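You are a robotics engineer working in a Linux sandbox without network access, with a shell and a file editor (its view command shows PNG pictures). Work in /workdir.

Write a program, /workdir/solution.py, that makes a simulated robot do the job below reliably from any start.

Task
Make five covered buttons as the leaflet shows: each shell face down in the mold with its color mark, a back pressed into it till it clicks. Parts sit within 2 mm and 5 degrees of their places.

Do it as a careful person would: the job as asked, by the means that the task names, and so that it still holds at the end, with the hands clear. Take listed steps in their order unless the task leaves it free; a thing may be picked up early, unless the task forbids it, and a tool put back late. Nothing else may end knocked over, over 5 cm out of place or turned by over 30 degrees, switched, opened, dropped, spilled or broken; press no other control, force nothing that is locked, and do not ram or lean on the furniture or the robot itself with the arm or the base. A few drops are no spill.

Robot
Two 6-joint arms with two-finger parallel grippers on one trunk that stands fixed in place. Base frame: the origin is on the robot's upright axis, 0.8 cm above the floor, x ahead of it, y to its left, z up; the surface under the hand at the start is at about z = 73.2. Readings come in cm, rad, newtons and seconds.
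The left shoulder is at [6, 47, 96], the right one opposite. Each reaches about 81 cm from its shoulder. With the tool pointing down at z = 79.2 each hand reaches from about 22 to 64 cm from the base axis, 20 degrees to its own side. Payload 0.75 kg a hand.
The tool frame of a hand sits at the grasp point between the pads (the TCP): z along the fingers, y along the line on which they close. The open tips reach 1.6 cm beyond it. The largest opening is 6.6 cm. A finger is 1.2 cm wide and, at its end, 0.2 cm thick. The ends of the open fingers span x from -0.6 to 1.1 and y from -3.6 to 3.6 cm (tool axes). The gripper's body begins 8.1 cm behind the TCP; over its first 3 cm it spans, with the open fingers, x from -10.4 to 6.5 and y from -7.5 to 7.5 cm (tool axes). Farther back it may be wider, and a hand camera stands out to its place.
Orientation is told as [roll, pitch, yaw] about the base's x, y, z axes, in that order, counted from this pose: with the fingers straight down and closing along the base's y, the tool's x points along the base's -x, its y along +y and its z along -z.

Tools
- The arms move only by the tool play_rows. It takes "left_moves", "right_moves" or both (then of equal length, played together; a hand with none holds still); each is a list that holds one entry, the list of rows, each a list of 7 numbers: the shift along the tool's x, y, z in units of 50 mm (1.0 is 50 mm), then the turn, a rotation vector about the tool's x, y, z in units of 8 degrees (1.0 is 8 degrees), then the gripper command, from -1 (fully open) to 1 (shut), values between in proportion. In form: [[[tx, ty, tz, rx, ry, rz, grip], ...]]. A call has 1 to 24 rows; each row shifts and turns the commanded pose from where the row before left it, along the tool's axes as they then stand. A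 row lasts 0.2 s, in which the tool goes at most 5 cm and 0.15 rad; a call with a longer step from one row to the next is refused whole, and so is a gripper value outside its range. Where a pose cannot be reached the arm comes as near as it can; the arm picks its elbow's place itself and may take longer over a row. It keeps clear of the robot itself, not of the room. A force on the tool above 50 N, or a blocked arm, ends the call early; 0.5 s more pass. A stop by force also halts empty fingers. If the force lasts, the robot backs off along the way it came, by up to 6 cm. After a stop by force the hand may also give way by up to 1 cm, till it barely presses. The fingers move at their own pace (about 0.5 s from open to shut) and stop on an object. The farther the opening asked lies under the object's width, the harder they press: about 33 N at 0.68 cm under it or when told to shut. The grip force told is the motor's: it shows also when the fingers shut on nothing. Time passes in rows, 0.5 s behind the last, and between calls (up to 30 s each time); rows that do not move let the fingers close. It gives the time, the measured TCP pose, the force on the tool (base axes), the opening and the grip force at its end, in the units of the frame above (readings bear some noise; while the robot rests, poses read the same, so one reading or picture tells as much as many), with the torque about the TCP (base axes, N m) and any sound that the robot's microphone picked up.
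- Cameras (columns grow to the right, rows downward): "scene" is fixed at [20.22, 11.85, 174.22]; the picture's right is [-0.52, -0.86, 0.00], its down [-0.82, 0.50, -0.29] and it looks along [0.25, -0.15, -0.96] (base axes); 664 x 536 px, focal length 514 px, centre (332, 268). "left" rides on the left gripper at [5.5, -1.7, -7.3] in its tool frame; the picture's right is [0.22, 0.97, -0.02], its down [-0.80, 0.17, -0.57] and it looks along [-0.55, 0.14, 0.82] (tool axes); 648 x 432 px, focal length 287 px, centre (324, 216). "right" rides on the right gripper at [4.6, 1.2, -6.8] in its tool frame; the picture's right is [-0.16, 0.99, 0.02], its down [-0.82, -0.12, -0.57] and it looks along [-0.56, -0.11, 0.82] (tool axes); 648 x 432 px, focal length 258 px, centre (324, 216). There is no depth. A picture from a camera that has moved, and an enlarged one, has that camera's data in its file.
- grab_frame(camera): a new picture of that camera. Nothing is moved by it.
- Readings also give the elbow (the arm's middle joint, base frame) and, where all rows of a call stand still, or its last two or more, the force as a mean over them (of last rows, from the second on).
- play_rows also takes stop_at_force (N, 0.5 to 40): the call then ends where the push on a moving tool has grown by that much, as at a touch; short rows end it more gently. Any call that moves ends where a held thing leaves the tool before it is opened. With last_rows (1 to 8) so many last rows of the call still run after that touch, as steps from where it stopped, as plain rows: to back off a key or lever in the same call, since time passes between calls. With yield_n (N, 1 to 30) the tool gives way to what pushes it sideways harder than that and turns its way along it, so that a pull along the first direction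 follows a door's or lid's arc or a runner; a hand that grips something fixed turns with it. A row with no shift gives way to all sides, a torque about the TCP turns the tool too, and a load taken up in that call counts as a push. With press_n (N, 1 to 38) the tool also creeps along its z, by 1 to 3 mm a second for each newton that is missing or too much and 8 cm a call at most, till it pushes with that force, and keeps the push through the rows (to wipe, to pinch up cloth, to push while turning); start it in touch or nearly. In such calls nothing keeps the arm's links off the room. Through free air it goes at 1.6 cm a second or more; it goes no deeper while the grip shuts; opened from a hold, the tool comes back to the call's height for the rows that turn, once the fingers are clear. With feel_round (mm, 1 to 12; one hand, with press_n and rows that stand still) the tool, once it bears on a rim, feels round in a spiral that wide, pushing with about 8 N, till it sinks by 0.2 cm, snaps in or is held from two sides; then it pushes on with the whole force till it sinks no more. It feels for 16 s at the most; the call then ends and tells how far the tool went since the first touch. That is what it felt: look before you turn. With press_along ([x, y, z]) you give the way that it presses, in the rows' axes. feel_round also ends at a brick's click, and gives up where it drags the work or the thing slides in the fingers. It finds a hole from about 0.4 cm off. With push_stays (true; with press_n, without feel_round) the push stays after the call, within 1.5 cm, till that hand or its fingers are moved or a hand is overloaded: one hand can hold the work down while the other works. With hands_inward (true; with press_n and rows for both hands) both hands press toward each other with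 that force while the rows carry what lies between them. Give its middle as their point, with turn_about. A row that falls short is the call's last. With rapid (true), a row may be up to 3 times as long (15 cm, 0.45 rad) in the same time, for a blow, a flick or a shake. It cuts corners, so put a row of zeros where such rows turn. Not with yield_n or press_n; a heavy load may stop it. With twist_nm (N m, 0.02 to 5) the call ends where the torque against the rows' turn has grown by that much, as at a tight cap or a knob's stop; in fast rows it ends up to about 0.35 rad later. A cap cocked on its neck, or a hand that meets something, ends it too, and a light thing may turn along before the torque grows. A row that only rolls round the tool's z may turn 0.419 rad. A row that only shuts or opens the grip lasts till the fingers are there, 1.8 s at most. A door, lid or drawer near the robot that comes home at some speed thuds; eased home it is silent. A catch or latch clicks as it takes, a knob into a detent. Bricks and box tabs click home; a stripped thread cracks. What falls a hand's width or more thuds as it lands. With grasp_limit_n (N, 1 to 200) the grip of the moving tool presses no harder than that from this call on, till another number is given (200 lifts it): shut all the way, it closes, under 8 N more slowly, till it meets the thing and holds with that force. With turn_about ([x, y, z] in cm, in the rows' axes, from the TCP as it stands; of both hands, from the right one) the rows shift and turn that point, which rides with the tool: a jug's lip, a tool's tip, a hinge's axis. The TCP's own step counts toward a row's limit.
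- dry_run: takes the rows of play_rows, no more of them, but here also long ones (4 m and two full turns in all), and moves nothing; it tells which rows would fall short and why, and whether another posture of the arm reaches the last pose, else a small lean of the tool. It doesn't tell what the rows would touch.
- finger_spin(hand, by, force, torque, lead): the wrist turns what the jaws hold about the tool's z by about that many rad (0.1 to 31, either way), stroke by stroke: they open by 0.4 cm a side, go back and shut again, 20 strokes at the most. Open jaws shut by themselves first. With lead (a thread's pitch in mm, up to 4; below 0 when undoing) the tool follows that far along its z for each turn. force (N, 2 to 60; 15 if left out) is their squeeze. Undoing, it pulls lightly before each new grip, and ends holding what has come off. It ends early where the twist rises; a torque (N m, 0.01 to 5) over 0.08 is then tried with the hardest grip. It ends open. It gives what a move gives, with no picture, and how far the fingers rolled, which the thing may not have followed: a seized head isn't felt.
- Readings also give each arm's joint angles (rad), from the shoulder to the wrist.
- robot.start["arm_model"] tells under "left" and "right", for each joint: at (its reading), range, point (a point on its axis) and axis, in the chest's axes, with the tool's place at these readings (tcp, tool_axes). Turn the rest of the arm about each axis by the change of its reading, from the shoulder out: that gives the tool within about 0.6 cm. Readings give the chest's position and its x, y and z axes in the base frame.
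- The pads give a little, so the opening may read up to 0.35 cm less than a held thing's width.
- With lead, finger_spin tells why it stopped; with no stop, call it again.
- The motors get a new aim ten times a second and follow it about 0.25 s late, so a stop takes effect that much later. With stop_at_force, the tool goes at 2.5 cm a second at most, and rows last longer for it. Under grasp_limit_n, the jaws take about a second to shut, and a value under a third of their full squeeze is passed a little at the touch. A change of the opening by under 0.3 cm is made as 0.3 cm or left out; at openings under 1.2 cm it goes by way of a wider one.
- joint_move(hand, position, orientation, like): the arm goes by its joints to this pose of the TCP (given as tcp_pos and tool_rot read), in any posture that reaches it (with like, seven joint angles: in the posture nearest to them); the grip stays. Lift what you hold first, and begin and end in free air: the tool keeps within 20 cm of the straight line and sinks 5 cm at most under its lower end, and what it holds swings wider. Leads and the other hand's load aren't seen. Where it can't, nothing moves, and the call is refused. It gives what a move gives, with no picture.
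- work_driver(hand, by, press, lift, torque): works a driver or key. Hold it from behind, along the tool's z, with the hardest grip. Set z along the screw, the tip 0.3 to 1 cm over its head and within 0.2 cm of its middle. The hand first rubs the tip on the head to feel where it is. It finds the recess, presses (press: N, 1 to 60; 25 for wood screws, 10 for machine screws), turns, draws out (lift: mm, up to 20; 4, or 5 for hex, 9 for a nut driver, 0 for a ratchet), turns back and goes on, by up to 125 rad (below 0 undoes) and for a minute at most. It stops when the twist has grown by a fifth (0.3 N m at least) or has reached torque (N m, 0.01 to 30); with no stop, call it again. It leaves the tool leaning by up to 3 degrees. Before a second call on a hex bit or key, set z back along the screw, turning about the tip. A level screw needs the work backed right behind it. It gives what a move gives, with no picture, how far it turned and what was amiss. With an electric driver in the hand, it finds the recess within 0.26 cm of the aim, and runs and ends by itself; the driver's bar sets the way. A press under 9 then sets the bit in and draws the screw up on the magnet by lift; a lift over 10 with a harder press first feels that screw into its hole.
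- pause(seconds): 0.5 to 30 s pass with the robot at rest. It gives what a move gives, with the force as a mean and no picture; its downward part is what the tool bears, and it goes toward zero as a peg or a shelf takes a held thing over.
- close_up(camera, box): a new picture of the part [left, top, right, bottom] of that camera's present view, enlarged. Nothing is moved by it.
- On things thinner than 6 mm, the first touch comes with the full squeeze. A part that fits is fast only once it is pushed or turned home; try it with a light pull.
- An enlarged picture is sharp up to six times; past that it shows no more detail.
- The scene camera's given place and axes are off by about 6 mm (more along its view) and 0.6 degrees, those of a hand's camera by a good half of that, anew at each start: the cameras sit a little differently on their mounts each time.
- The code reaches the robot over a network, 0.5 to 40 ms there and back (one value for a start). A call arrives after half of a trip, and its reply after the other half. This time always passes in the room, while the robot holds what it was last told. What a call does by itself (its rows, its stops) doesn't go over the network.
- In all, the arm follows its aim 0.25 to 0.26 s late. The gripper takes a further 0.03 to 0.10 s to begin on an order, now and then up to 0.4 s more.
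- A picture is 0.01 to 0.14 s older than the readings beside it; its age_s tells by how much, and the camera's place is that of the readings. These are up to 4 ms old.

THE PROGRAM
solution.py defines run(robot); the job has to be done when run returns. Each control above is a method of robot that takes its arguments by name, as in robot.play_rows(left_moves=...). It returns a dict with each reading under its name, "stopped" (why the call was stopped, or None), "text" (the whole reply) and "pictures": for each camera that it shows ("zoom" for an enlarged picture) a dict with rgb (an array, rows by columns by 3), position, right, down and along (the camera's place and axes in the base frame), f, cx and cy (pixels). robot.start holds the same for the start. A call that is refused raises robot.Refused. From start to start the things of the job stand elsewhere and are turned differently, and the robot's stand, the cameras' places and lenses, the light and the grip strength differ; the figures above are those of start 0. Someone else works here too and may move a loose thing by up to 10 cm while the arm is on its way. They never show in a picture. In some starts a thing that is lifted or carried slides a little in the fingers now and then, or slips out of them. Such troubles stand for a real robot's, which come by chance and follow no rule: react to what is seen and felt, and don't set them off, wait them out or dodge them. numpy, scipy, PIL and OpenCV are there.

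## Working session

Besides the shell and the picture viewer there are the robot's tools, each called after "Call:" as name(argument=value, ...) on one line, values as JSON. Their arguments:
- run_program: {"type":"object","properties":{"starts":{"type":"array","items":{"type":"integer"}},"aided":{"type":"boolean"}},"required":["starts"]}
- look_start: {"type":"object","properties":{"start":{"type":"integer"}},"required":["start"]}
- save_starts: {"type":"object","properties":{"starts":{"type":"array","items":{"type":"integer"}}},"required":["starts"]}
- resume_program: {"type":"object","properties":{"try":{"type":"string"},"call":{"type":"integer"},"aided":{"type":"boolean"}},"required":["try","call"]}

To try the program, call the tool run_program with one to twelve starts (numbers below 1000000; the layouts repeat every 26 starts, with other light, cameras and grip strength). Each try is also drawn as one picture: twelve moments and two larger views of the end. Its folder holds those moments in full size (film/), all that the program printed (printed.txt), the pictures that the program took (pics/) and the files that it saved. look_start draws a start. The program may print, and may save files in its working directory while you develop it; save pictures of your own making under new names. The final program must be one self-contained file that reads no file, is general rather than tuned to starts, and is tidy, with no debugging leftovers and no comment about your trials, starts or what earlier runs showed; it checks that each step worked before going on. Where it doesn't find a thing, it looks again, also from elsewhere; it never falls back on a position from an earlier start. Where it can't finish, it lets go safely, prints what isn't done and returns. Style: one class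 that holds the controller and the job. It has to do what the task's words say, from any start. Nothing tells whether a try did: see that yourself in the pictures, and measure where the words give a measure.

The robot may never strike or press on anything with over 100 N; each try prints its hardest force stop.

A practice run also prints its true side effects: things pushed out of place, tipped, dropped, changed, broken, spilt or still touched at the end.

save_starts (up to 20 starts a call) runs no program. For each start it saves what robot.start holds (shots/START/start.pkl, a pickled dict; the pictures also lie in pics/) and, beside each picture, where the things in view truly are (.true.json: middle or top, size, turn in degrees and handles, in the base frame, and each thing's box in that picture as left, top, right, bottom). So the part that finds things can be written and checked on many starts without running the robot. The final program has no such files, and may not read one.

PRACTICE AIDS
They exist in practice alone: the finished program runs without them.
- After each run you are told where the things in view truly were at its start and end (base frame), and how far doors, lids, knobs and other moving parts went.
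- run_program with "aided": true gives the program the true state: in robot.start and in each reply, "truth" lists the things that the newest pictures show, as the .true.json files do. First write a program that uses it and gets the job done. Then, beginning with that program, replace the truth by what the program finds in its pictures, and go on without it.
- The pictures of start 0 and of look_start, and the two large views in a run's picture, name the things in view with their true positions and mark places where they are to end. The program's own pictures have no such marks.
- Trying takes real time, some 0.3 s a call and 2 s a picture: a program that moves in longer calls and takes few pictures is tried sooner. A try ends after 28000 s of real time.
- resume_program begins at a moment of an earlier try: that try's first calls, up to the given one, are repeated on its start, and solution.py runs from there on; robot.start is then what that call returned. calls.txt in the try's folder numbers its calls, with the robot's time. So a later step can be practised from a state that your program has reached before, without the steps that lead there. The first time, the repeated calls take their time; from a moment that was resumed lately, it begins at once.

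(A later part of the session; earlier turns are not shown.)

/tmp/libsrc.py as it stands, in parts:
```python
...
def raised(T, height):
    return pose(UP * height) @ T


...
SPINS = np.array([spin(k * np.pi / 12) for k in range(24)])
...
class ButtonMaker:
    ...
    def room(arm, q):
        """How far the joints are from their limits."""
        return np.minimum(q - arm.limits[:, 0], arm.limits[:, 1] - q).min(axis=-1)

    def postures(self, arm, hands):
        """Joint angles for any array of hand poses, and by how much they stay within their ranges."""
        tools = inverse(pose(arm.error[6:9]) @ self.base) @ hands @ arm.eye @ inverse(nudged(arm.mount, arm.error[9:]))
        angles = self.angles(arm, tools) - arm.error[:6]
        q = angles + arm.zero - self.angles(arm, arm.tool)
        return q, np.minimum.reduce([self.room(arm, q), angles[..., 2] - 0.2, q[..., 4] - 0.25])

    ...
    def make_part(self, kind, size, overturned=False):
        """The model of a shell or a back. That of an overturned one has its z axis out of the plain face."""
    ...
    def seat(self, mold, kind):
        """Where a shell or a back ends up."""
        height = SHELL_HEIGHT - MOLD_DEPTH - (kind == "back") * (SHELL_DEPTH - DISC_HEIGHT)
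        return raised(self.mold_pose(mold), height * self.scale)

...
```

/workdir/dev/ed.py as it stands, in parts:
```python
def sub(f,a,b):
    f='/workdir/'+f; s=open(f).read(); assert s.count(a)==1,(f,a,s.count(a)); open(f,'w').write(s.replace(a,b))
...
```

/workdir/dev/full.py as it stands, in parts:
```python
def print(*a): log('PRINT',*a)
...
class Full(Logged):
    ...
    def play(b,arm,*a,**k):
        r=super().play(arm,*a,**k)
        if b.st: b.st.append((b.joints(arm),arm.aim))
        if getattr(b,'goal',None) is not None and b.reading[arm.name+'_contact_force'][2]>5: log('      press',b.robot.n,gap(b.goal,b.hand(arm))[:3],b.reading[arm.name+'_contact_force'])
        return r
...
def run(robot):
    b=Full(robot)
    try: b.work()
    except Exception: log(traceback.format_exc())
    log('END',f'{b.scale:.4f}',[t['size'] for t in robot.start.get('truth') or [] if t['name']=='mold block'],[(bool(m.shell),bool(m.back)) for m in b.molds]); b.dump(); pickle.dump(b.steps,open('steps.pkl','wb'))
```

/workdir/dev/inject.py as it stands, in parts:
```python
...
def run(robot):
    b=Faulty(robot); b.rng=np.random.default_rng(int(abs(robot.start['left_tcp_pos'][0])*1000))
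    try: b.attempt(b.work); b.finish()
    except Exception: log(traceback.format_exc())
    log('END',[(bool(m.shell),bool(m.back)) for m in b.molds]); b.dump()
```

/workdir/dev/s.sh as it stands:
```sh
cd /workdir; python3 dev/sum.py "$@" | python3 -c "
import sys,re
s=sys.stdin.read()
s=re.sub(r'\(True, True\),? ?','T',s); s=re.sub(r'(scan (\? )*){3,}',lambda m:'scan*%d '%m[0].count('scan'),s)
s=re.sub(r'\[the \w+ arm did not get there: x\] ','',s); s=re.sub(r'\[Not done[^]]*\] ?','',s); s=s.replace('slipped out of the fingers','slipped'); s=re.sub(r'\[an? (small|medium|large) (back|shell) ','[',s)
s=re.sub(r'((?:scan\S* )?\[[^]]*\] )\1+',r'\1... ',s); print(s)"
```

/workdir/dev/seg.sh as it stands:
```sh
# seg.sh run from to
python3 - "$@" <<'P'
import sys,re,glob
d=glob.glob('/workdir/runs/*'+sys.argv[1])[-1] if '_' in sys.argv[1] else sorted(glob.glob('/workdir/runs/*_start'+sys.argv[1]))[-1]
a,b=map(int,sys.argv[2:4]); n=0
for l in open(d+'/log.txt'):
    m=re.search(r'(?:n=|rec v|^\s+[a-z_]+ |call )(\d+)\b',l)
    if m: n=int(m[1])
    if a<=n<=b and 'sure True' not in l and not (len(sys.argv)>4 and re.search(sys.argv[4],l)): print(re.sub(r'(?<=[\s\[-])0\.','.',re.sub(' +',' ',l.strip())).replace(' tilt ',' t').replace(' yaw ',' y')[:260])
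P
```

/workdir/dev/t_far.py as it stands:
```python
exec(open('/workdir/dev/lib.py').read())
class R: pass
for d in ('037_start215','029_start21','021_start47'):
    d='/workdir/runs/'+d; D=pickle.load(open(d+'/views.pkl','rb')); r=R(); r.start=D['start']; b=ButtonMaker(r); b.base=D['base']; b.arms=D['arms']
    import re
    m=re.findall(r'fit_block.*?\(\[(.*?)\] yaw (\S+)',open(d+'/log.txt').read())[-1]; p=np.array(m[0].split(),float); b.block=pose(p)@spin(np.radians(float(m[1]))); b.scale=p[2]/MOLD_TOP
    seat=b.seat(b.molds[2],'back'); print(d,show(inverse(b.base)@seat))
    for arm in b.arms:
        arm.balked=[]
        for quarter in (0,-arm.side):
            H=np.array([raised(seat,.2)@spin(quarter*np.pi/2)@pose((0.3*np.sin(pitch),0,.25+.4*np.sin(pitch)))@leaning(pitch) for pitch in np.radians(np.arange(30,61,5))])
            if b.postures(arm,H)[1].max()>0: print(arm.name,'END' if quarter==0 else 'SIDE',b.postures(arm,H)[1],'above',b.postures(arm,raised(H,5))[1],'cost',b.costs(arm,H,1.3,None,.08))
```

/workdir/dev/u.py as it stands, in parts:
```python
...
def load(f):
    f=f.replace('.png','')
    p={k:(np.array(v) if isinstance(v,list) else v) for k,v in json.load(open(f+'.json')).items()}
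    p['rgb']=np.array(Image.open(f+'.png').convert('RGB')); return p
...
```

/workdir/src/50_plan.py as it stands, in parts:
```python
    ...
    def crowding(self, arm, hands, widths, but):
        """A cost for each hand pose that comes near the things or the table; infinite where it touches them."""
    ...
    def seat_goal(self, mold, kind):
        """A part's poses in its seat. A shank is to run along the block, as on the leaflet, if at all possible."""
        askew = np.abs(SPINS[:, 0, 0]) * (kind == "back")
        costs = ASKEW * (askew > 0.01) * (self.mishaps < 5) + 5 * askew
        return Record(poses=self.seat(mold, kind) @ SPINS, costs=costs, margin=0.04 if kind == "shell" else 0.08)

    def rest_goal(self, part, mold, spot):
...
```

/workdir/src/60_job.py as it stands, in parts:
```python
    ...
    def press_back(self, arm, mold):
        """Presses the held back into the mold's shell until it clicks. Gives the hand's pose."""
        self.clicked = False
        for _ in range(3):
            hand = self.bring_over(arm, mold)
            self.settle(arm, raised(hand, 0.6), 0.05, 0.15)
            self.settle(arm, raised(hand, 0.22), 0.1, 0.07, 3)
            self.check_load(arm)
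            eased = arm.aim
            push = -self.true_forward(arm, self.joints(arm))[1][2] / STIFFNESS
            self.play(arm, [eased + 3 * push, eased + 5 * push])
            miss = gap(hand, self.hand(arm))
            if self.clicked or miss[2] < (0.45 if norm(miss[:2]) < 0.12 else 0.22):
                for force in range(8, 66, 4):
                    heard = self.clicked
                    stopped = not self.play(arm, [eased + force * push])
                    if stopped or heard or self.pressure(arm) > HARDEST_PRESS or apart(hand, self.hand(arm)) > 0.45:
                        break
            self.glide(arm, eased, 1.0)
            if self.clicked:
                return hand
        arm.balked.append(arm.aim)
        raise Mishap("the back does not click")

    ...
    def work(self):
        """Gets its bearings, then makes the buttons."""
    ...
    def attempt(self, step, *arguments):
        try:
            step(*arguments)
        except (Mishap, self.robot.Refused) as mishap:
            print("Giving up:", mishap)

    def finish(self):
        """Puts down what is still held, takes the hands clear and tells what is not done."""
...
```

Call:
run_program(starts=[217,21,215,47], aided=true)

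```text
start 217: the program ran to its end; ended at 464 s after 458 calls; force stops 0; side effects: none; picture: runs/039_start217/film.png
truly, at the start (base frame, cm): mold block middle [49.8, -8.4, 75.5], turned -96.0 degrees; button shell middle [58.1, 19.2, 76.1], turned -130.0 degrees; button shell middle [49.1, 12.6, 76.1], turned -96.0 degrees; button shell middle [66.9, 13.6, 76.1], turned -96.0 degrees; button shell middle [49.9, 20.0, 76.1], turned -96.0 degrees; button shell middle [58.0, 11.5, 76.1], turned -96.0 degrees; small button back middle [56.6, -43.1, 75.6], turned 44.0 degrees; medium button back middle [42.4, -43.2, 75.6], turned -79.0 degrees; large button back middle [47.3, -43.5, 75.6], turned -79.0 degrees; medium button back middle [45.3, -30.3, 75.6], turned -85.0 degrees; small button back middle [40.0, -28.6, 74.7], turned -163.0 degrees; backs board middle [52.1, -37.1, 74.6], turned -95.0 degrees; folded yellow t-shirt middle [60.0, 46.4, 77.2], turned -95.0 degrees; folded yellow t-shirt middle [61.0, 46.7, 75.1], turned -98.0 degrees
truly, at the end (base frame, cm): mold block middle [49.8, -8.4, 75.5], turned -96.0 degrees; button shell middle [51.7, 1.9, 76.7], turned -141.0 degrees; button shell middle [51.1, -2.7, 76.7], turned -149.0 degrees; button shell middle [50.5, -8.5, 76.7], turned -115.0 degrees; button shell middle [49.8, -14.2, 76.7], turned -153.0 degrees; button shell middle [49.4, -18.9, 76.7], turned -176.0 degrees; medium button back middle [49.8, -14.2, 77.5], turned 84.0 degrees; large button back middle [50.5, -8.5, 77.5], turned 83.0 degrees; medium button back middle [51.1, -2.7, 77.5], turned 82.0 degrees; small button back middle [51.7, 1.9, 77.5], turned 83.0 degrees; shell board middle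 [58.2, 17.4, 74.9], turned -96.0 degrees; backs board middle [52.1, -37.1, 74.6], turned -95.0 degrees; button leaflet middle [82.2, -12.5, 87.5], turned -98.0 degrees; folded yellow t-shirt middle [60.0, 46.4, 77.2], turned -95.0 degrees; folded yellow t-shirt middle [61.0, 46.7, 75.1], turned -98.0 degrees

start 21: the program ran to its end; ended at 689 s after 683 calls; force stops 0; side effects: none; picture: runs/039_start21/film.png
truly, at the start (base frame, cm): mold block middle [55.6, -3.4, 76.3], turned -82.0 degrees; button shell middle [57.4, 25.5, 77.0], turned -82.0 degrees; button shell middle [50.8, 16.3, 77.0], turned -82.0 degrees; button shell middle [65.5, 21.7, 77.0], turned -82.0 degrees; button shell middle [49.6, 24.4, 77.0], turned -82.0 degrees; button shell middle [58.6, 17.4, 77.0], turned -82.0 degrees; small button back middle [55.8, -28.5, 76.4], turned -106.0 degrees; medium button back middle [72.7, -36.9, 76.4], turned 29.0 degrees; large button back middle [55.6, -36.1, 76.4], turned -67.0 degrees; medium button back middle [65.0, -38.6, 76.4], turned -81.0 degrees; small button back middle [56.0, -20.1, 76.4], turned 94.0 degrees; shell board middle [57.3, 23.7, 75.7], turned -82.0 degrees
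truly, at the end (base frame, cm): mold block middle [55.6, -3.3, 76.3], turned -82.0 degrees; button shell middle [54.8, 7.3, 77.5], turned -86.0 degrees; button shell middle [55.5, 2.6, 77.5], turned -51.0 degrees; button shell middle [56.3, -3.3, 77.5], turned -84.0 degrees; button shell middle [57.2, -9.0, 77.5], turned -154.0 degrees; button shell middle [57.7, -13.7, 77.5], turned 178.0 degrees; small button back middle [57.7, -13.7, 78.3], turned -83.0 degrees; medium button back middle [57.2, -9.0, 78.3], turned 98.0 degrees; large button back middle [56.3, -3.3, 78.3], turned -79.0 degrees; medium button back middle [55.5, 2.6, 78.3], turned 98.0 degrees; small button back middle [54.8, 7.3, 78.3], turned 98.0 degrees; shell board middle [57.3, 23.7, 75.7], turned -82.0 degrees; backs board middle [66.1, -29.3, 75.4], turned -88.0 degrees; button leaflet middle [87.3, 3.4, 87.7], turned -78.0 degrees; folded yellow t-shirt middle [51.7, 52.2, 78.0], turned -81.0 degrees; folded yellow t-shirt middle [52.7, 52.7, 75.9], turned -83.0 degrees

start 215: the program ran to its end; ended at 532 s after 519 calls; force stops 0; side effects: none; picture: runs/039_start215/film.png
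truly, at the start (base frame, cm): mold block middle [54.1, 0.1, 74.6], turned -88.0 degrees; button shell middle [58.8, 28.7, 75.2], turned -88.0 degrees; button shell middle [50.7, 20.0, 75.2], turned -88.0 degrees; button shell middle [67.1, 24.0, 75.2], turned -88.0 degrees; button shell middle [50.4, 28.3, 75.2], turned -88.0 degrees; button shell middle [59.2, 20.4, 75.2], turned -88.0 degrees; small button back middle [55.9, -33.4, 74.8], turned -138.0 degrees; medium button back middle [74.9, -29.1, 73.8], turned -34.0 degrees; large button back middle [49.7, -36.0, 74.8], turned 167.0 degrees; medium button back middle [48.7, -27.3, 74.6], turned 101.0 degrees; small button back middle [46.7, -19.7, 73.8], turned -159.0 degrees; backs board middle [60.8, -26.2, 73.7], turned -88.0 degrees; shell board middle [58.5, 26.8, 73.9], turned -88.0 degrees
truly, at the end (base frame, cm): mold block middle [54.1, 0.1, 74.6], turned -88.0 degrees; button shell middle [54.4, 10.5, 75.8], turned -122.0 degrees; button shell middle [54.6, 5.9, 75.8], turned -114.0 degrees; button shell middle [54.8, 0.1, 75.8], turned -111.0 degrees; button shell middle [55.1, -5.6, 75.8], turned -115.0 degrees; button shell middle [55.3, -10.3, 75.8], turned -153.0 degrees; medium button back middle [55.1, -5.6, 76.6], turned 92.0 degrees; large button back middle [54.8, 0.1, 76.6], turned 61.0 degrees; medium button back middle [54.6, 5.9, 76.6], turned -88.0 degrees; small button back middle [54.4, 10.5, 76.6], turned -87.0 degrees; backs board middle [60.8, -26.2, 73.7], turned -88.0 degrees; shell board middle [58.5, 26.8, 73.9], turned -88.0 degrees; button leaflet middle [86.6, 0.6, 85.9], turned -94.0 degrees

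start 47: the program ran to its end; ended at 681 s after 648 calls; force stops 0; side effects: none; picture: runs/039_start47/film.png
truly, at the start (base frame, cm): mold block middle [55.6, -3.4, 76.3], turned -82.0 degrees; button shell middle [57.4, 25.5, 77.0], turned -82.0 degrees; button shell middle [50.8, 16.3, 77.0], turned -82.0 degrees; button shell middle [65.5, 21.7, 77.0], turned -82.0 degrees; button shell middle [49.6, 24.4, 77.0], turned -82.0 degrees; button shell middle [58.6, 17.4, 77.0], turned -82.0 degrees; small button back middle [55.8, -28.5, 76.4], turned -106.0 degrees; medium button back middle [72.7, -36.9, 76.4], turned 29.0 degrees; large button back middle [55.6, -36.1, 76.4], turned -67.0 degrees; medium button back middle [65.0, -38.6, 76.4], turned -81.0 degrees; small button back middle [56.0, -20.1, 76.4], turned 94.0 degrees; shell board middle [57.3, 23.7, 75.7], turned -82.0 degrees
truly, at the end (base frame, cm): mold block middle [55.6, -3.4, 76.3], turned -82.0 degrees; button shell middle [54.8, 7.2, 77.5], turned -91.0 degrees; button shell middle [55.5, 2.4, 77.5], turned -57.0 degrees; button shell middle [56.3, -3.3, 77.5], turned -70.0 degrees; button shell middle [57.1, -9.2, 77.5], turned -138.0 degrees; button shell middle [57.8, -13.9, 77.5], turned -149.0 degrees; small button back middle [57.8, -13.9, 78.3], turned -84.0 degrees; medium button back middle [57.1, -9.2, 78.3], turned 98.0 degrees; large button back middle [56.3, -3.3, 78.3], turned -76.0 degrees; medium button back middle [55.5, 2.4, 78.3], turned 99.0 degrees; small button back middle [54.8, 7.2, 78.3], turned 99.0 degrees; backs board middle [66.1, -29.3, 75.4], turned -88.0 degrees; shell board middle [57.3, 23.7, 75.7], turned -82.0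 degrees; button leaflet middle [87.3, 3.4, 87.7], turned -78.0 degrees; folded yellow t-shirt middle [51.7, 52.2, 78.0], turned -81.0 degrees; folded yellow t-shirt middle [52.7, 52.7, 75.9], turned -83.0 degrees
```

```bash
cd /workdir && sh dev/s.sh runs/039_*
```

```text
== runs/039_start21 | 42 11.2s scan scan l2p20 ? | 88 -11.2s l6p15> ? r2p20 | 148 11.2b scan r8p10> l2p25 
 212 -11.2b r4p25 HT0.39/17 [cannot be put down as it is held] HT0.41/18 scan r4p25 S[-0.19, -0.06, 0.07] 88.6 t0.0 | 323 6.2s l3p30 | 354 -6.2s l6p5> r2p20 | 415 6.2b r14p20k14> l4p35 
 473 -6.2b r35p35> r27p25E HT0.33/9 HT0.48/17 [cannot be put down as it is held] HT0.49/17 scan r27p20E | 620 0.0s l6p40 | 648 0.0b r34p50E ? ? 
 END 0.9442 [[26.5, 8.5, 2.7]] [TTTTT]
== runs/039_start215 | 32 11.2s scan l2p15 | 72 -11.2s l6p10> r2p20 
 132 11.2b scan r7p5> [is not where it was] scan r7p5> l2p20 | 214 -11.2b r3p25 
 249 6.2s l2p20 S[-0.0, -0.0, 0.14] -15.0 t0.0 | 287 -6.2s l6p5> r2p25 | 349 6.2b r10p-5> l3p25 | 411 -6.2b r20p50k29 | 450 0.0s l3p30 
 481 0.0b r48p35 S[-0.03, -0.11, 0.04] 58.9 t0.0 
 END 0.9328 [[26.1, 8.4, 2.7]] [TTTTT]
== runs/039_start217 | 32 11.2s scan l2p25 | 74 -11.2s l6p20> r1p5 | 130 11.2b scan r8p-35k14 | 175 -11.2b r1p5 | 213 6.2s l3p30 | 248 -6.2s l5p5> r1p5 | 305 6.2b r3p30 HT0.3/1 
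 340 -6.2b r1p-0 S[-0.07, -0.05, 0.14] -90.0 t0.0 | 374 0.0s l6p35 | 418 0.0b r2p15 
 END 0.9381 [[26.3, 8.4, 2.7]] [TTTTT]
== runs/039_start47 | 32 11.2s scan l2p20 ? | 72 -11.2s l6p15> r2p20 ? 
 137 11.2b scan r8p10> l2p25 [is not where it was] scan l2p25 
 221 -11.2b r4p25 S[-0.01, -0.16, 0.09] 88.9 t0.0 | 256 6.2s l3p30 | 286 -6.2s l6p5> r2p20 
 351 6.2b r14p20k14> HT0.29/1 l4p35 HT0.14/25 [cannot be put down as it is held] HT0.13/27 scan r9p5> l4p35 | 496 -6.2b r35p35> r27p25E | 560 0.0s l6p40 
 591 0.0b r34p50E ? STRAIGHTENn=634 S[0.04, -0.04, -0.02] 93.6 t0.0 
 END 0.9445 [[26.5, 8.5, 2.7]] [TTTTT]
```

```bash
cd /workdir && sh dev/seg.sh 039_start21 218 262 'fit_block|colour'; echo; sh dev/seg.sh 039_start21 505 560 'fit_block|colour'; echo; sh dev/seg.sh 039_start47 591 650 'colour'
```

```text
stays 219 True part .61 [-.02 -.01 . ]
settle 220 1 [ .08 -.1 .11] Fz 3.10
settle 221 1 [-.04 -.03 .03] Fz 2.50
grip 222 .37 22.00
press_back n=222 t=246 cpu=51 right mold-11.2
held 227 True [.72 .73 .73] [ .04 -.03 .08] [ . -. -1.] [ 55.29 -23.63 5.6 ] y91.5 t1.3 true [ 54.88 -23.7 ] d2.2 y-88 t1
stays 229 True block .54 [-. -.03 -.01]
settle 231 2 [ .06 .02 -.07] Fz 1.20
press 234 [ .33 -.51 .77] [-13.5, -8.6, 9.1]
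settle 234 3 [ .33 -.51 .55] Fz 9.10
press 235 [ .34 -.57 .8 ] [-18.3, -12.0, 18.1]
spot_block 238 v238 (0.94) -> ([ 55.6 -12.79 2.74] y1.1 t.0 .93)
held 240 True [.3 .4 .79] [ .08 -.02 -.39] [-. 17. -1.] [ 55.77 -24.01 6.73] y89.6 t16.4 true [ 55.32 -24.16] d2.2 y-90 t17
PRINT Trying again: a small back cannot be put down as it is held
held 242 True [.78 .78 .79] [ .08 -.02 -.41] [-. 18. -1.] [ 55.76 -24.01 6.75] y90.0 t17.0 true [ 55.32 -24.16] d2.2 y-90 t17
settle 249 4 [.07 .16 .24] Fz -4.00
grip 251 1.67 .10
scan n=255 t=277 cpu=53 left back
rec v257 small back 1 ([36.38 -6.96 .42] y44.7 t.2 .52) true [36.11 -6.99] d2.2 y-135 t0
rec v257 small back 49 ([36.37 -6.96 .43] y44.7 t.4 .52) true [36.11 -6.99] d2.2 y-135 t0
take n=257 t=277 cpu=58 small back mold-11.2
route 257 small back mold-11.2 -> plan(right 4.0 w0.5 pitch25 skew0 z0.42 rest=False)
rec v262 small back 1 ([36.4 -7.02 .35] y44.4 t.1 .80) true [36.11 -6.99] d2.2 y-135 t0

rec v505 medium back 1 ([30.68 -5.75 .33] y117.8 t.4 .76) true [30.33 -5.74] d3.0 y118 t0
stays 507 True part .49 [-.02 -.01 .03]
settle 508 1 [.09 .04 .24] Fz 3.80
settle 510 2 [-.01 . .04] Fz 4.30
grip 511 1.12 21.90
press_back n=511 t=525 cpu=80 right mold-6.2
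held 516 True [.7 .7 .7] [.02 .03 .01] [-1. -1. -.] [ 55.46 -19.19 6.04] y89.9 t1.3 true [ 55.03 -19.27] d3.0 y90 t1
stays 518 True block .57 [-.01 -.02 .01]
settle 527 9 [-.06 -.07 -.11] Fz .70
press 530 [.1 .08 .38] [-12.2, -10.5, 5.8]
settle 530 3 [.1 .08 .16] Fz 5.80
press 531 [.1 .03 .34] [-8.6, -8.9, 8.7]
press 532 [ .13 -.02 .33] [-5.2, -4.7, 11.3]
press 533 [ .12 -.05 .19] [3.1, 2.5, 16.3]
press 534 [ .06 -.06 .03] [6.7, 6.2, 17.1]
press 535 [ .03 -.11 -.01] [-5.8, -5.5, 21.4]
press 536 [ .02 -.14 .01] [4.8, 4.5, 25.6]
press 537 [-. -.17 . ] [-4.0, -4.6, 29.0]
press 538 [-.05 -.23 -.03] [-9.6, -8.7, 33.0]
press 539 [-.07 -.26 -.03] [1.3, 1.1, 36.4]
press 540 [-.12 -.31 -.04] [-12.1, -12.0, 42.1]
held 545 True [.31 .44 .72] [-.01 .11 -.33] [ 9. . -.] [ 55.69 -18.87 6.7 ] y89.8 t9.7 true [ 55.27 -19. ] d3.0 y90 t9
stays 547 True block .57 [ .01 -.01 .01]
settle 551 4 [-.01 -.07 -.1 ] Fz 1.60
press 554 [.23 .11 .45] [7.7, 6.4, 6.5]
settle 554 3 [.23 .11 .23] Fz 6.50
press 555 [.08 .02 .25] [-14.1, -11.4, 9.4]
press 556 [.06 . .23] [-7.0, -5.3, 13.6]
press 557 [ .07 -. .21] [-8.1, -5.4, 17.4]
press 558 [ .06 -.02 .21] [-12.8, -9.9, 20.6]
press 559 [ .02 -.05 .21] [3.7, 3.7, 23.5]
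press 560 [ .01 -.07 .19] [1.8, .9, 27.3]

rec v591 large shell 1 ([ 53.13 -12.71 3.05] y-1.9 t.3 .81) true [ 52.77 -12.66] d4.5 y-83 t0
SEATED large shell mold0.0 [ . .01 -.06] y.0 t.0
complete n=591 t=618 cpu=85 mold0.0 back
take n=591 t=618 cpu=85 large back mold0.0
route 591 large back mold0.0 -> plan(right 33.6 w1.2 pitch50 skew0 z0.56 rest=False)
rec v597 large back 1 ([ 47.82 -45.12 1.27] y105.3 t.2 .83) true [ 47.42 -45.02] d4.0 y-75 t0
stays 599 True part .47 [-.01 -. -.01]
settle 600 1 [-.02 -.07 .12] Fz 5.10
settle 602 2 [.05 .01 .07] Fz 5.40
grip 603 1.12 32.20
press_back n=603 t=638 cpu=90 right mold0.0
fit_block 607 (v607) .25 -> ([ 53.08 -12.74 2.77] y-.1 t.0 .51)
fit_block 608 (v607 v608) .08 -> ([ 53.04 -12.79 2.77] y-.1 t.0 .45)
fit_block 608 (v608) .08 -> ([ 53.04 -12.8 2.77] y-.2 t.0 .53)
held 609 True [.59 .59 .59] [-.06 .03 .02] [-2. -2. -.] [ 52.9 -13.17 6.07] y89.5 t2.7 true [ 52.72 -13.05] d4.0 y-88 t3
look 611 right sure False [ .01 -.03 -.04] [-.01 . -.02]
stays 611 True block .49 [ . -.02 .02]
settle 618 7 [-.09 . -.17] Fz 2.50
press 620 [-.04 .02 .24] [-7.2, -9.0, 5.9]
settle 620 2 [-.04 .02 .02] Fz 5.90
press 621 [.01 .04 .17] [-.5, .9, 6.7]
press 622 [. .04 .14] [-.8, .1, 10.2]
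press 623 [-.02 . . ] [-3.8, -3.0, 13.3]
press 624 [-.02 . -.03] [-.4, -1.1, 17.9]
press 625 [-.02 . -.04] [-.5, -.3, 21.4]
!! call 626 None ['heard: snap']
press 626 [-.04 .02 -.12] [2.6, .3, 22.4]
press 627 [-.03 .02 -.13] [-.2, -.9, 27.7]
grip 630 2.41 .10
rec v634 large back 1 ([ 53.05 -12.75 3.06] y94.1 t.2 .80) true [ 52.77 -12.66] d4.0 y-85 t0
straighten n=634 t=669 cpu=92 right [ 53.25 -12.81 3.78] y177.9 t128.1 large back 1.23
stays 636 True part .44 [-.11 .01 .04]
settle 637 1 [-.04 -.08 .07] Fz 4.90
settle 641 4 [ .02 -.04 -.09] Fz 4.60
grip 642 1.12 31.80
grip 644 2.41 .10
rec v648 large back 1 ([ 53.09 -12.83 3.09] y93.5 t.3 .79) true [ 52.77 -12.66] d4.0 y-84 t0
SEATED large back mold0.0 [ .04 -.04 -.02] y93.6 t.0
complete n=648 t=681 cpu=93 mold11.2 shell
complete n=648 t=681 cpu=93 mold-11.2 shell
complete n=648 t=681 cpu=93 mold11.2 back
complete n=648 t=681 cpu=93 mold-11.2 back
complete n=648 t=681 cpu=93 mold6.2 shell
complete n=648 t=681 cpu=93 mold-6.2 shell
complete n=648 t=681 cpu=93 mold6.2 back
complete n=648 t=681 cpu=93 mold-6.2 back
complete n=648 t=681 cpu=93 mold0.0 shell
complete n=648 t=681 cpu=93 mold0.0 back
END .9445 [[26.5, 8.5, 2.7]] [(True, True), (True, True), (True, True), (True, True), (True, True)]
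```

```bash
cd /workdir && cat dev/presses.py; python3 - <<'E'
import pickle,numpy as np
np.set_printoptions(precision=3,suppress=True,linewidth=150)
for d,ns in (('039_start21',(229,231,518,527)),):
    S=pickle.load(open(f'runs/{d}/steps.pkl','rb'))
    for n,a,st in S:
        if n in ns:
            q0,aim0,g,J=st[0]; print(d,n,a,q0)
            for e in st: print('   pos',g+J@(e[0]-q0),'dq',(e[0]-q0),'lead',e[1]-e[0])
E
sh dev/seg.sh 039_start47 385 420 'colour|fit_block'
```

```text
import sys,re,glob,numpy as np
np.set_printoptions(precision=2,suppress=True,linewidth=170)
R=[]
for d in sys.argv[1:]:
    cur=None
    for l in open(d+'/log.txt'):
        l=' '.join(l.split())
        if l.startswith('route') and 'pitch' in l: pitch=int(re.search(r'pitch(\S+)',l)[1])
        if l.startswith('press_back'): cur=dict(d=d[5:]+' '+l.split()[1],pitch=pitch,s=[],p=[],tries=0,snap=False); R.append(cur)
        elif cur is not None:
            v=lambda i=0:[float(x) for x in re.findall(r'\[(.*?)\]',l)[i].replace(',',' ').split()]
            if l.startswith('held'): cur['tries']+=bool(cur['p']) 
            if l.startswith('settle') and not cur['p']: cur['s']=v()
            if l.startswith('press ') and not cur['tries']: cur['p'].append(v()+[v(1)[2],cur['snap']])
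            if 'snap' in l: cur['snap']=True
            if l.startswith('grip') or l.startswith('PRINT'): cur=None
R=[r for r in R if r['p']]
for lo,hi in ((-50,-15),(-14,12),(13,27),(28,60)):
    S=[r for r in R if lo<=r['pitch']<=hi]
    if not S: continue
    lat=np.array([max(np.hypot(*p[:2]) for p in r['p']) for r in S]); z0=[r['s'][2] for r in S]; z1=[r['p'][0][2] for r in S if not r['p'][0][4]]
    print(lo,hi,len(S),'hover',np.percentile(z0,[0,50,100]),'first z',np.percentile(z1,[0,10,50,90,100]),'max lateral',np.percentile(lat,[50,90,100]),'retries',sum(r['tries']>0 for r in S))
for r in R:
    if r['tries'] or max(np.hypot(*p[:2]) for p in r['p'])>.2: print(r['d'],r['pitch'],r['tries'],r['s'],[p[:4] for p in r['p'][:3]])
039_start21 229 (0.05, 0.15) [ 0.422  1.107  0.632  0.435  1.335 -1.396]
   pos [-0.038 -0.587  0.183] dq [0. 0. 0. 0. 0. 0.] lead [ 0.    -0.005 -0.015  0.02  -0.007  0.007]
   pos [ 0.233 -0.066  0.19 ] dq [-0.     0.006 -0.004  0.025 -0.017  0.003] lead [ 0.001 -0.005 -0.011  0.02  -0.     0.004]
   pos [ 0.057  0.025 -0.075] dq [-0.     0.01  -0.003  0.031 -0.015  0.003] lead [ 0.    -0.006 -0.012  0.018  0.003  0.004]
039_start21 231 (0.1, 0.07, 3) [ 0.422  1.118  0.629  0.466  1.321 -1.393]
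   pos [0.059 0.018 0.312] dq [0. 0. 0. 0. 0. 0.] lead [ 0.    -0.006 -0.012  0.018  0.003  0.004]
   pos [0.06  0.007 0.233] dq [-0.    -0.001  0.005  0.    -0.005  0.001] lead [ 0.001 -0.001 -0.017  0.018  0.007  0.004]
   pos [ 0.34  -0.423  0.518] dq [-0.008 -0.01   0.015  0.002 -0.012  0.001] lead [ 0.009  0.011 -0.027  0.017  0.014  0.004]
   pos [ 0.334 -0.503  0.548] dq [-0.016  0.008 -0.019  0.019  0.018  0.009] lead [ 0.016  0.003  0.007  0.021 -0.014 -0.004]
039_start21 518 (0.05, 0.15) [ 0.703  0.94   0.957 -0.307  0.895  0.713]
   pos [ 0.158 -0.103  0.891] dq [0. 0. 0. 0. 0. 0.] lead [ 0.003 -0.004 -0.02   0.017  0.008 -0.013]
   pos [-0.008 -0.069  0.04 ] dq [ 0.     0.014 -0.001  0.006 -0.004 -0.005] lead [ 0.003 -0.007 -0.019  0.018  0.005 -0.008]
   pos [0.096 0.061 0.058] dq [-0.     0.014  0.001  0.007 -0.014 -0.005] lead [ 0.003 -0.006 -0.021  0.019  0.013 -0.008]
   pos [0.106 0.069 0.067] dq [-0.     0.015 -0.002  0.009 -0.012 -0.005] lead [ 0.003 -0.007 -0.018  0.019  0.015 -0.009]
   pos [-0.161 -0.033 -0.106] dq [ 0.     0.013  0.003  0.013 -0.005 -0.005] lead [ 0.003 -0.006 -0.023  0.016  0.012 -0.009]
   pos [-0.147 -0.083 -0.098] dq [-0.     0.015  0.     0.012 -0.    -0.009] lead [ 0.003 -0.007 -0.02   0.013  0.002 -0.005]
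   pos [-0.067 -0.112 -0.073] dq [-0.     0.014  0.001  0.008 -0.004 -0.006] lead [ 0.003 -0.007 -0.021  0.014 -0.001 -0.008]
   pos [0.153 0.095 0.039] dq [-0.     0.016 -0.003  0.008 -0.015 -0.006] lead [ 0.003 -0.009 -0.017  0.016  0.005 -0.008]
   pos [ 0.101  0.084 -0.022] dq [ 0.     0.015  0.002  0.007 -0.018 -0.004] lead [ 0.003 -0.007 -0.022  0.019  0.015 -0.009]
   pos [-0.049 -0.069 -0.111] dq [-0.     0.015  0.002  0.007 -0.008 -0.004] lead [ 0.003 -0.007 -0.023  0.02   0.011 -0.01 ]
039_start21 527 (0.1, 0.07, 3) [ 0.703  0.955  0.96  -0.3    0.887  0.71 ]
   pos [-0.055 -0.074  0.27 ] dq [0. 0. 0. 0. 0. 0.] lead [ 0.003 -0.007 -0.023  0.02   0.011 -0.01 ]
   pos [-0.056 -0.084  0.28 ] dq [-0.    -0.     0.001  0.    -0.    -0.   ] lead [ 0.003 -0.003 -0.023  0.019  0.004 -0.01 ]
   pos [0.086 0.09  0.207] dq [ 0.     0.003 -0.001  0.    -0.011 -0.003] lead [ 0.003 -0.002 -0.022  0.019  0.008 -0.007]
   pos [0.105 0.075 0.157] dq [ 0.     0.005 -0.003 -0.002 -0.01  -0.002] lead [ 0.003 -0.001 -0.019  0.021  0.009 -0.008]
rec v386 medium back 1 ([28.11 -5.5 .32] y-121.1 t.1 .57) true [27.75 -5.43] d3.0 y59 t0
rec v386 medium back 49 ([28.11 -5.5 .32] y58.9 t.1 .57) true [27.75 -5.43] d3.0 y59 t0
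stays 388 True part .56 [-. -.01 -.01]
settle 389 1 [ .08 -.07 .08] Fz 3.30
settle 391 2 [-.03 -.09 .04] Fz 3.10
grip 392 .36 32.70
press_back n=392 t=415 cpu=62 left mold6.2
held 397 True [.61 .62 .62] [ .05 -.05 .17] [-. -. -1.] [53.08 -6.61 5.79] y-89.5 t.7 true [52.74 -6.59] d3.0 y91 t1
stays 399 True block .62 [-.01 . .01]
settle 405 6 [-.01 . -.02] Fz 3.40
press 407 [ .09 -.08 .51] [-12.3, 8.5, 5.9]
press 408 [ .09 -.08 .51] [-7.9, 5.3, 7.0]
settle 408 3 [ .09 -.08 .29] Fz 7.00
press 409 [ .06 -.15 .34] [-7.0, 4.5, 9.8]
press 410 [ .06 -.21 .32] [12.7, -8.8, 6.6]
held 414 True [.23 .28 .64] [-.14 .01 -.09] [ 1. 25. -.] [53.01 -7.18 6.07] y-89.6 t25.0 true [52.68 -6.99] d3.0 y91 t30
PRINT Trying again: a medium back cannot be put down as it is held
held 416 True [.67 .72 .71] [-.13 .01 -.11] [ 1. 27. -1.] [53.01 -7.16 6.09] y-89.4 t27.4 true [52.68 -6.99] d3.0 y91 t30
settle 420 1 [-.12 .18 .06] Fz 2.50
```

```bash
cd /workdir && cat > /tmp/p.py <<'E'
exec(open('dev/presses.py').read().split('for lo,hi')[0])
from collections import defaultdict
F=defaultdict(list)
for r in R:
    s=[p for p in r['p'] if p[4]]
    if s: F[r['d'].split()[0].split('_')[1]].append(round(s[0][3]))
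print(sorted(max(v) for v in F.values())); print(sorted(int(np.median(v)) for v in F.values()))
E
python3 /tmp/p.py runs/02[0-9]* runs/030* runs/035* runs/039*
```

```text
Traceback (most recent call last):
  File "/tmp/p.py", line 1, in <module>
    exec(open('dev/presses.py').read().split('for lo,hi')[0])
    ~~~~^^^^^^^^^^^^^^^^^^^^^^^^^^^^^^^^^^^^^^^^^^^^^^^^^^^^^
  File "<string>", line 6, in <module>
FileNotFoundError: [Errno 2] No such file or directory: 'runs/023_start105/log.txt'
```

```bash
cd /workdir && python3 /tmp/p.py $(dirname runs/02[0-9]*/log.txt runs/03[059]*/log.txt); python3 dev/presses.py $(dirname runs/02[79]*/log.txt runs/03[09]*/log.txt) | cut -c1-220; cat >> dev/t_far.py <<'E'
            for m in b.molds:
                m.shell=b.make_part('shell',m.size); m.back=b.make_part('back',m.size) if m.along else None
            for sh in (0,.25):
                if b.postures(arm,H)[1].max()>0: print('   crowd',b.crowding(arm,raised(H,sh),np.full(len(H),.5),None))
E
python3 dev/t_far.py | head -10
```

```text
[8, 9, 9, 10, 10, 10, 10, 12, 14, 16, 16, 18, 18, 19, 20, 21, 22, 23, 23, 24, 24, 26, 27, 28, 28, 29, 29, 30, 30, 30, 30, 30, 30, 31, 31, 34]
[7, 7, 7, 8, 8, 8, 8, 9, 10, 10, 11, 12, 13, 13, 13, 14, 14, 14, 17, 17, 17, 19, 19, 20, 20, 21, 21, 21, 24, 25, 26, 26, 26, 27, 28, 29]
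-50 -15 5 hover [-0.09 -0.02  0.01] first z [0.12 0.12 0.17 0.2  0.21] max lateral [0.17 0.21 0.22] retries 0
-14 12 53 hover [-0.12  0.02  0.2 ] first z [0.06 0.11 0.17 0.22 0.36] max lateral [0.1  0.17 0.21] retries 1
13 27 40 hover [-0.11 -0.01  0.24] first z [0.04 0.1  0.14 0.3  0.77] max lateral [0.12 0.24 0.66] retries 4
28 60 30 hover [-0.19  0.01  0.23] first z [0.03 0.07 0.13 0.24 0.51] max lateral [0.12 0.22 0.37] retries 1
027_start117 n=176 5 0 [-0.03, -0.01, 0.11] [[-0.02, 0.11, 0.19, 7.7], [-0.07, 0.12, 0.17, 10.7], [-0.07, 0.1, 0.15, 15.8]]
027_start15 n=211 15 0 [0.04, -0.0, 0.01] [[-0.03, 0.05, 0.08, 7.5], [-0.03, 0.05, 0.06, 11.4], [-0.03, 0.05, 0.04, 13.9]]
027_start15 n=280 30 0 [0.02, -0.01, -0.05] [[0.06, 0.01, 0.17, 6.9], [0.03, -0.01, 0.16, 11.9], [0.03, -0.04, 0.13, 15.4]]
027_start15 n=492 40 0 [-0.04, -0.04, -0.13] [[-0.06, -0.08, 0.06, 7.2], [-0.13, -0.11, 0.04, 12.1], [-0.16, -0.13, -0.01, 15.1]]
027_start21 n=465 35 0 [-0.03, 0.03, 0.02] [[0.04, -0.04, 0.32, 10.7], [0.03, -0.11, 0.2, 16.5], [-0.0, -0.14, 0.17, 18.5]]
029_start4 n=170 5 0 [0.07, -0.09, 0.18] [[0.02, 0.1, 0.15, 7.6], [0.02, 0.19, 0.01, 11.4], [0.02, 0.21, 0.0, 13.0]]
029_start9 n=314 25 1 [-0.06, -0.07, -0.06] [[-0.09, -0.21, 0.16, 6.6], [-0.1, -0.23, 0.16, 11.2], [-0.11, -0.24, 0.16, 15.0]]
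030_start10 n=133 20 0 [0.04, 0.02, 0.21] [[-0.09, -0.14, 0.17, 5.6], [-0.09, -0.13, 0.17, 8.1], [-0.09, -0.14, 0.16, 9.7]]
030_start18 n=341 15 0 [0.05, 0.06, 0.24] [[-0.04, -0.09, 0.16, 6.0], [-0.04, -0.1, 0.15, 10.8], [-0.06, -0.11, 0.13, 15.0]]
030_start18 n=456 5 2 [-0.13, 0.08, 0.08] [[-0.08, 0.11, 0.3, 8.2]]
039_start21 n=222 25 1 [0.06, 0.02, -0.07] [[0.33, -0.51, 0.77, 9.1], [0.34, -0.57, 0.8, 18.1]]
039_start21 n=268 25 1 [-0.1, -0.03, 0.02] [[0.05, -0.02, 0.34, 5.7], [0.02, -0.07, 0.25, 12.1], [0.01, -0.12, 0.22, 12.6]]
039_start21 n=511 25 2 [-0.06, -0.07, -0.11] [[0.1, 0.08, 0.38, 5.8], [0.1, 0.03, 0.34, 8.7], [0.13, -0.02, 0.33, 11.3]]
039_start217 n=150 -35 0 [0.01, 0.03, 0.01] [[-0.02, -0.02, 0.12, 9.0], [-0.03, -0.03, 0.1, 10.1], [-0.05, -0.07, 0.11, 13.6]]
039_start47 n=392 35 1 [-0.01, 0.0, -0.02] [[0.09, -0.08, 0.51, 5.9], [0.09, -0.08, 0.51, 7.0], [0.06, -0.15, 0.34, 9.8]]
039_start47 n=534 25 0 [0.0, 0.02, 0.05] [[-0.06, -0.04, 0.04, 6.8], [-0.07, -0.04, 0.0, 10.2], [-0.17, -0.03, -0.19, 11.8]]
/workdir/runs/037_start215 [55.64  0.41 77.03] yaw 2.8 tilt 0.0
left END [-0.2  -0.01  0.04  0.06  0.07  0.07  0.06] above [-0.2   0.07  0.12  0.15  0.17  0.17  0.17] cost [inf inf inf inf inf inf inf]
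   crowd [0.03 0.05 0.06 0.07 0.09 0.1  0.11]
   crowd [0. 0. 0. 0. 0. 0. 0.]
left SIDE [-0.09  0.01  0.06  0.08  0.09  0.09  0.08] above [-0.2   0.09  0.14  0.17  0.19  0.19  0.19] cost [inf inf inf inf inf inf inf]
   crowd [0.03 0.05 0.06  inf  inf  inf  inf]
   crowd [ 0.  0.  0. inf inf inf inf]
right END [-0.21 -0.04  0.03  0.06  0.07  0.08  0.07] above [-0.21  0.03  0.11  0.15  0.17  0.18  0.18] cost [inf inf inf inf inf inf inf]
   crowd [0.03 0.05 0.06 0.07 0.09 0.1  0.11]
   crowd [0. 0. 0. 0. 0. 0. 0.]
```

```bash
cd /workdir && python3 - <<'E'
import sys; sys.path.insert(0,'dev')
from ed import *
sub('src/50_plan.py','''        return Record(poses=self.seat(mold, kind) @ SPINS, costs=costs, margin=0.04 if kind == "shell" else 0.08)
''','''        reserve = 0.04 if kind == "shell" else 0.08 if self.mishaps else 0.055      # the joints need room to press
        return Record(poses=self.seat(mold, kind) @ SPINS, costs=costs, margin=reserve)
''')
sub('src/60_job.py','''                for force in range(8, 66, 4):
                    heard = self.clicked
                    stopped = not self.play(arm, [eased + force * push])
''','''                aims = eased + np.outer(range(8, 66, 4), push)
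                for aim in aims[self.room(arm, aims) > 0]:
                    heard = self.clicked
                    stopped = not self.play(arm, [aim])
''')
sub('dev/full.py','''    try: b.work()
''','''    try: b.attempt(b.work); b.finish()
''')
E
sh dev/build.sh dev/full.py; awk 'length>120' src/*.py
```

```text
(no output)
```

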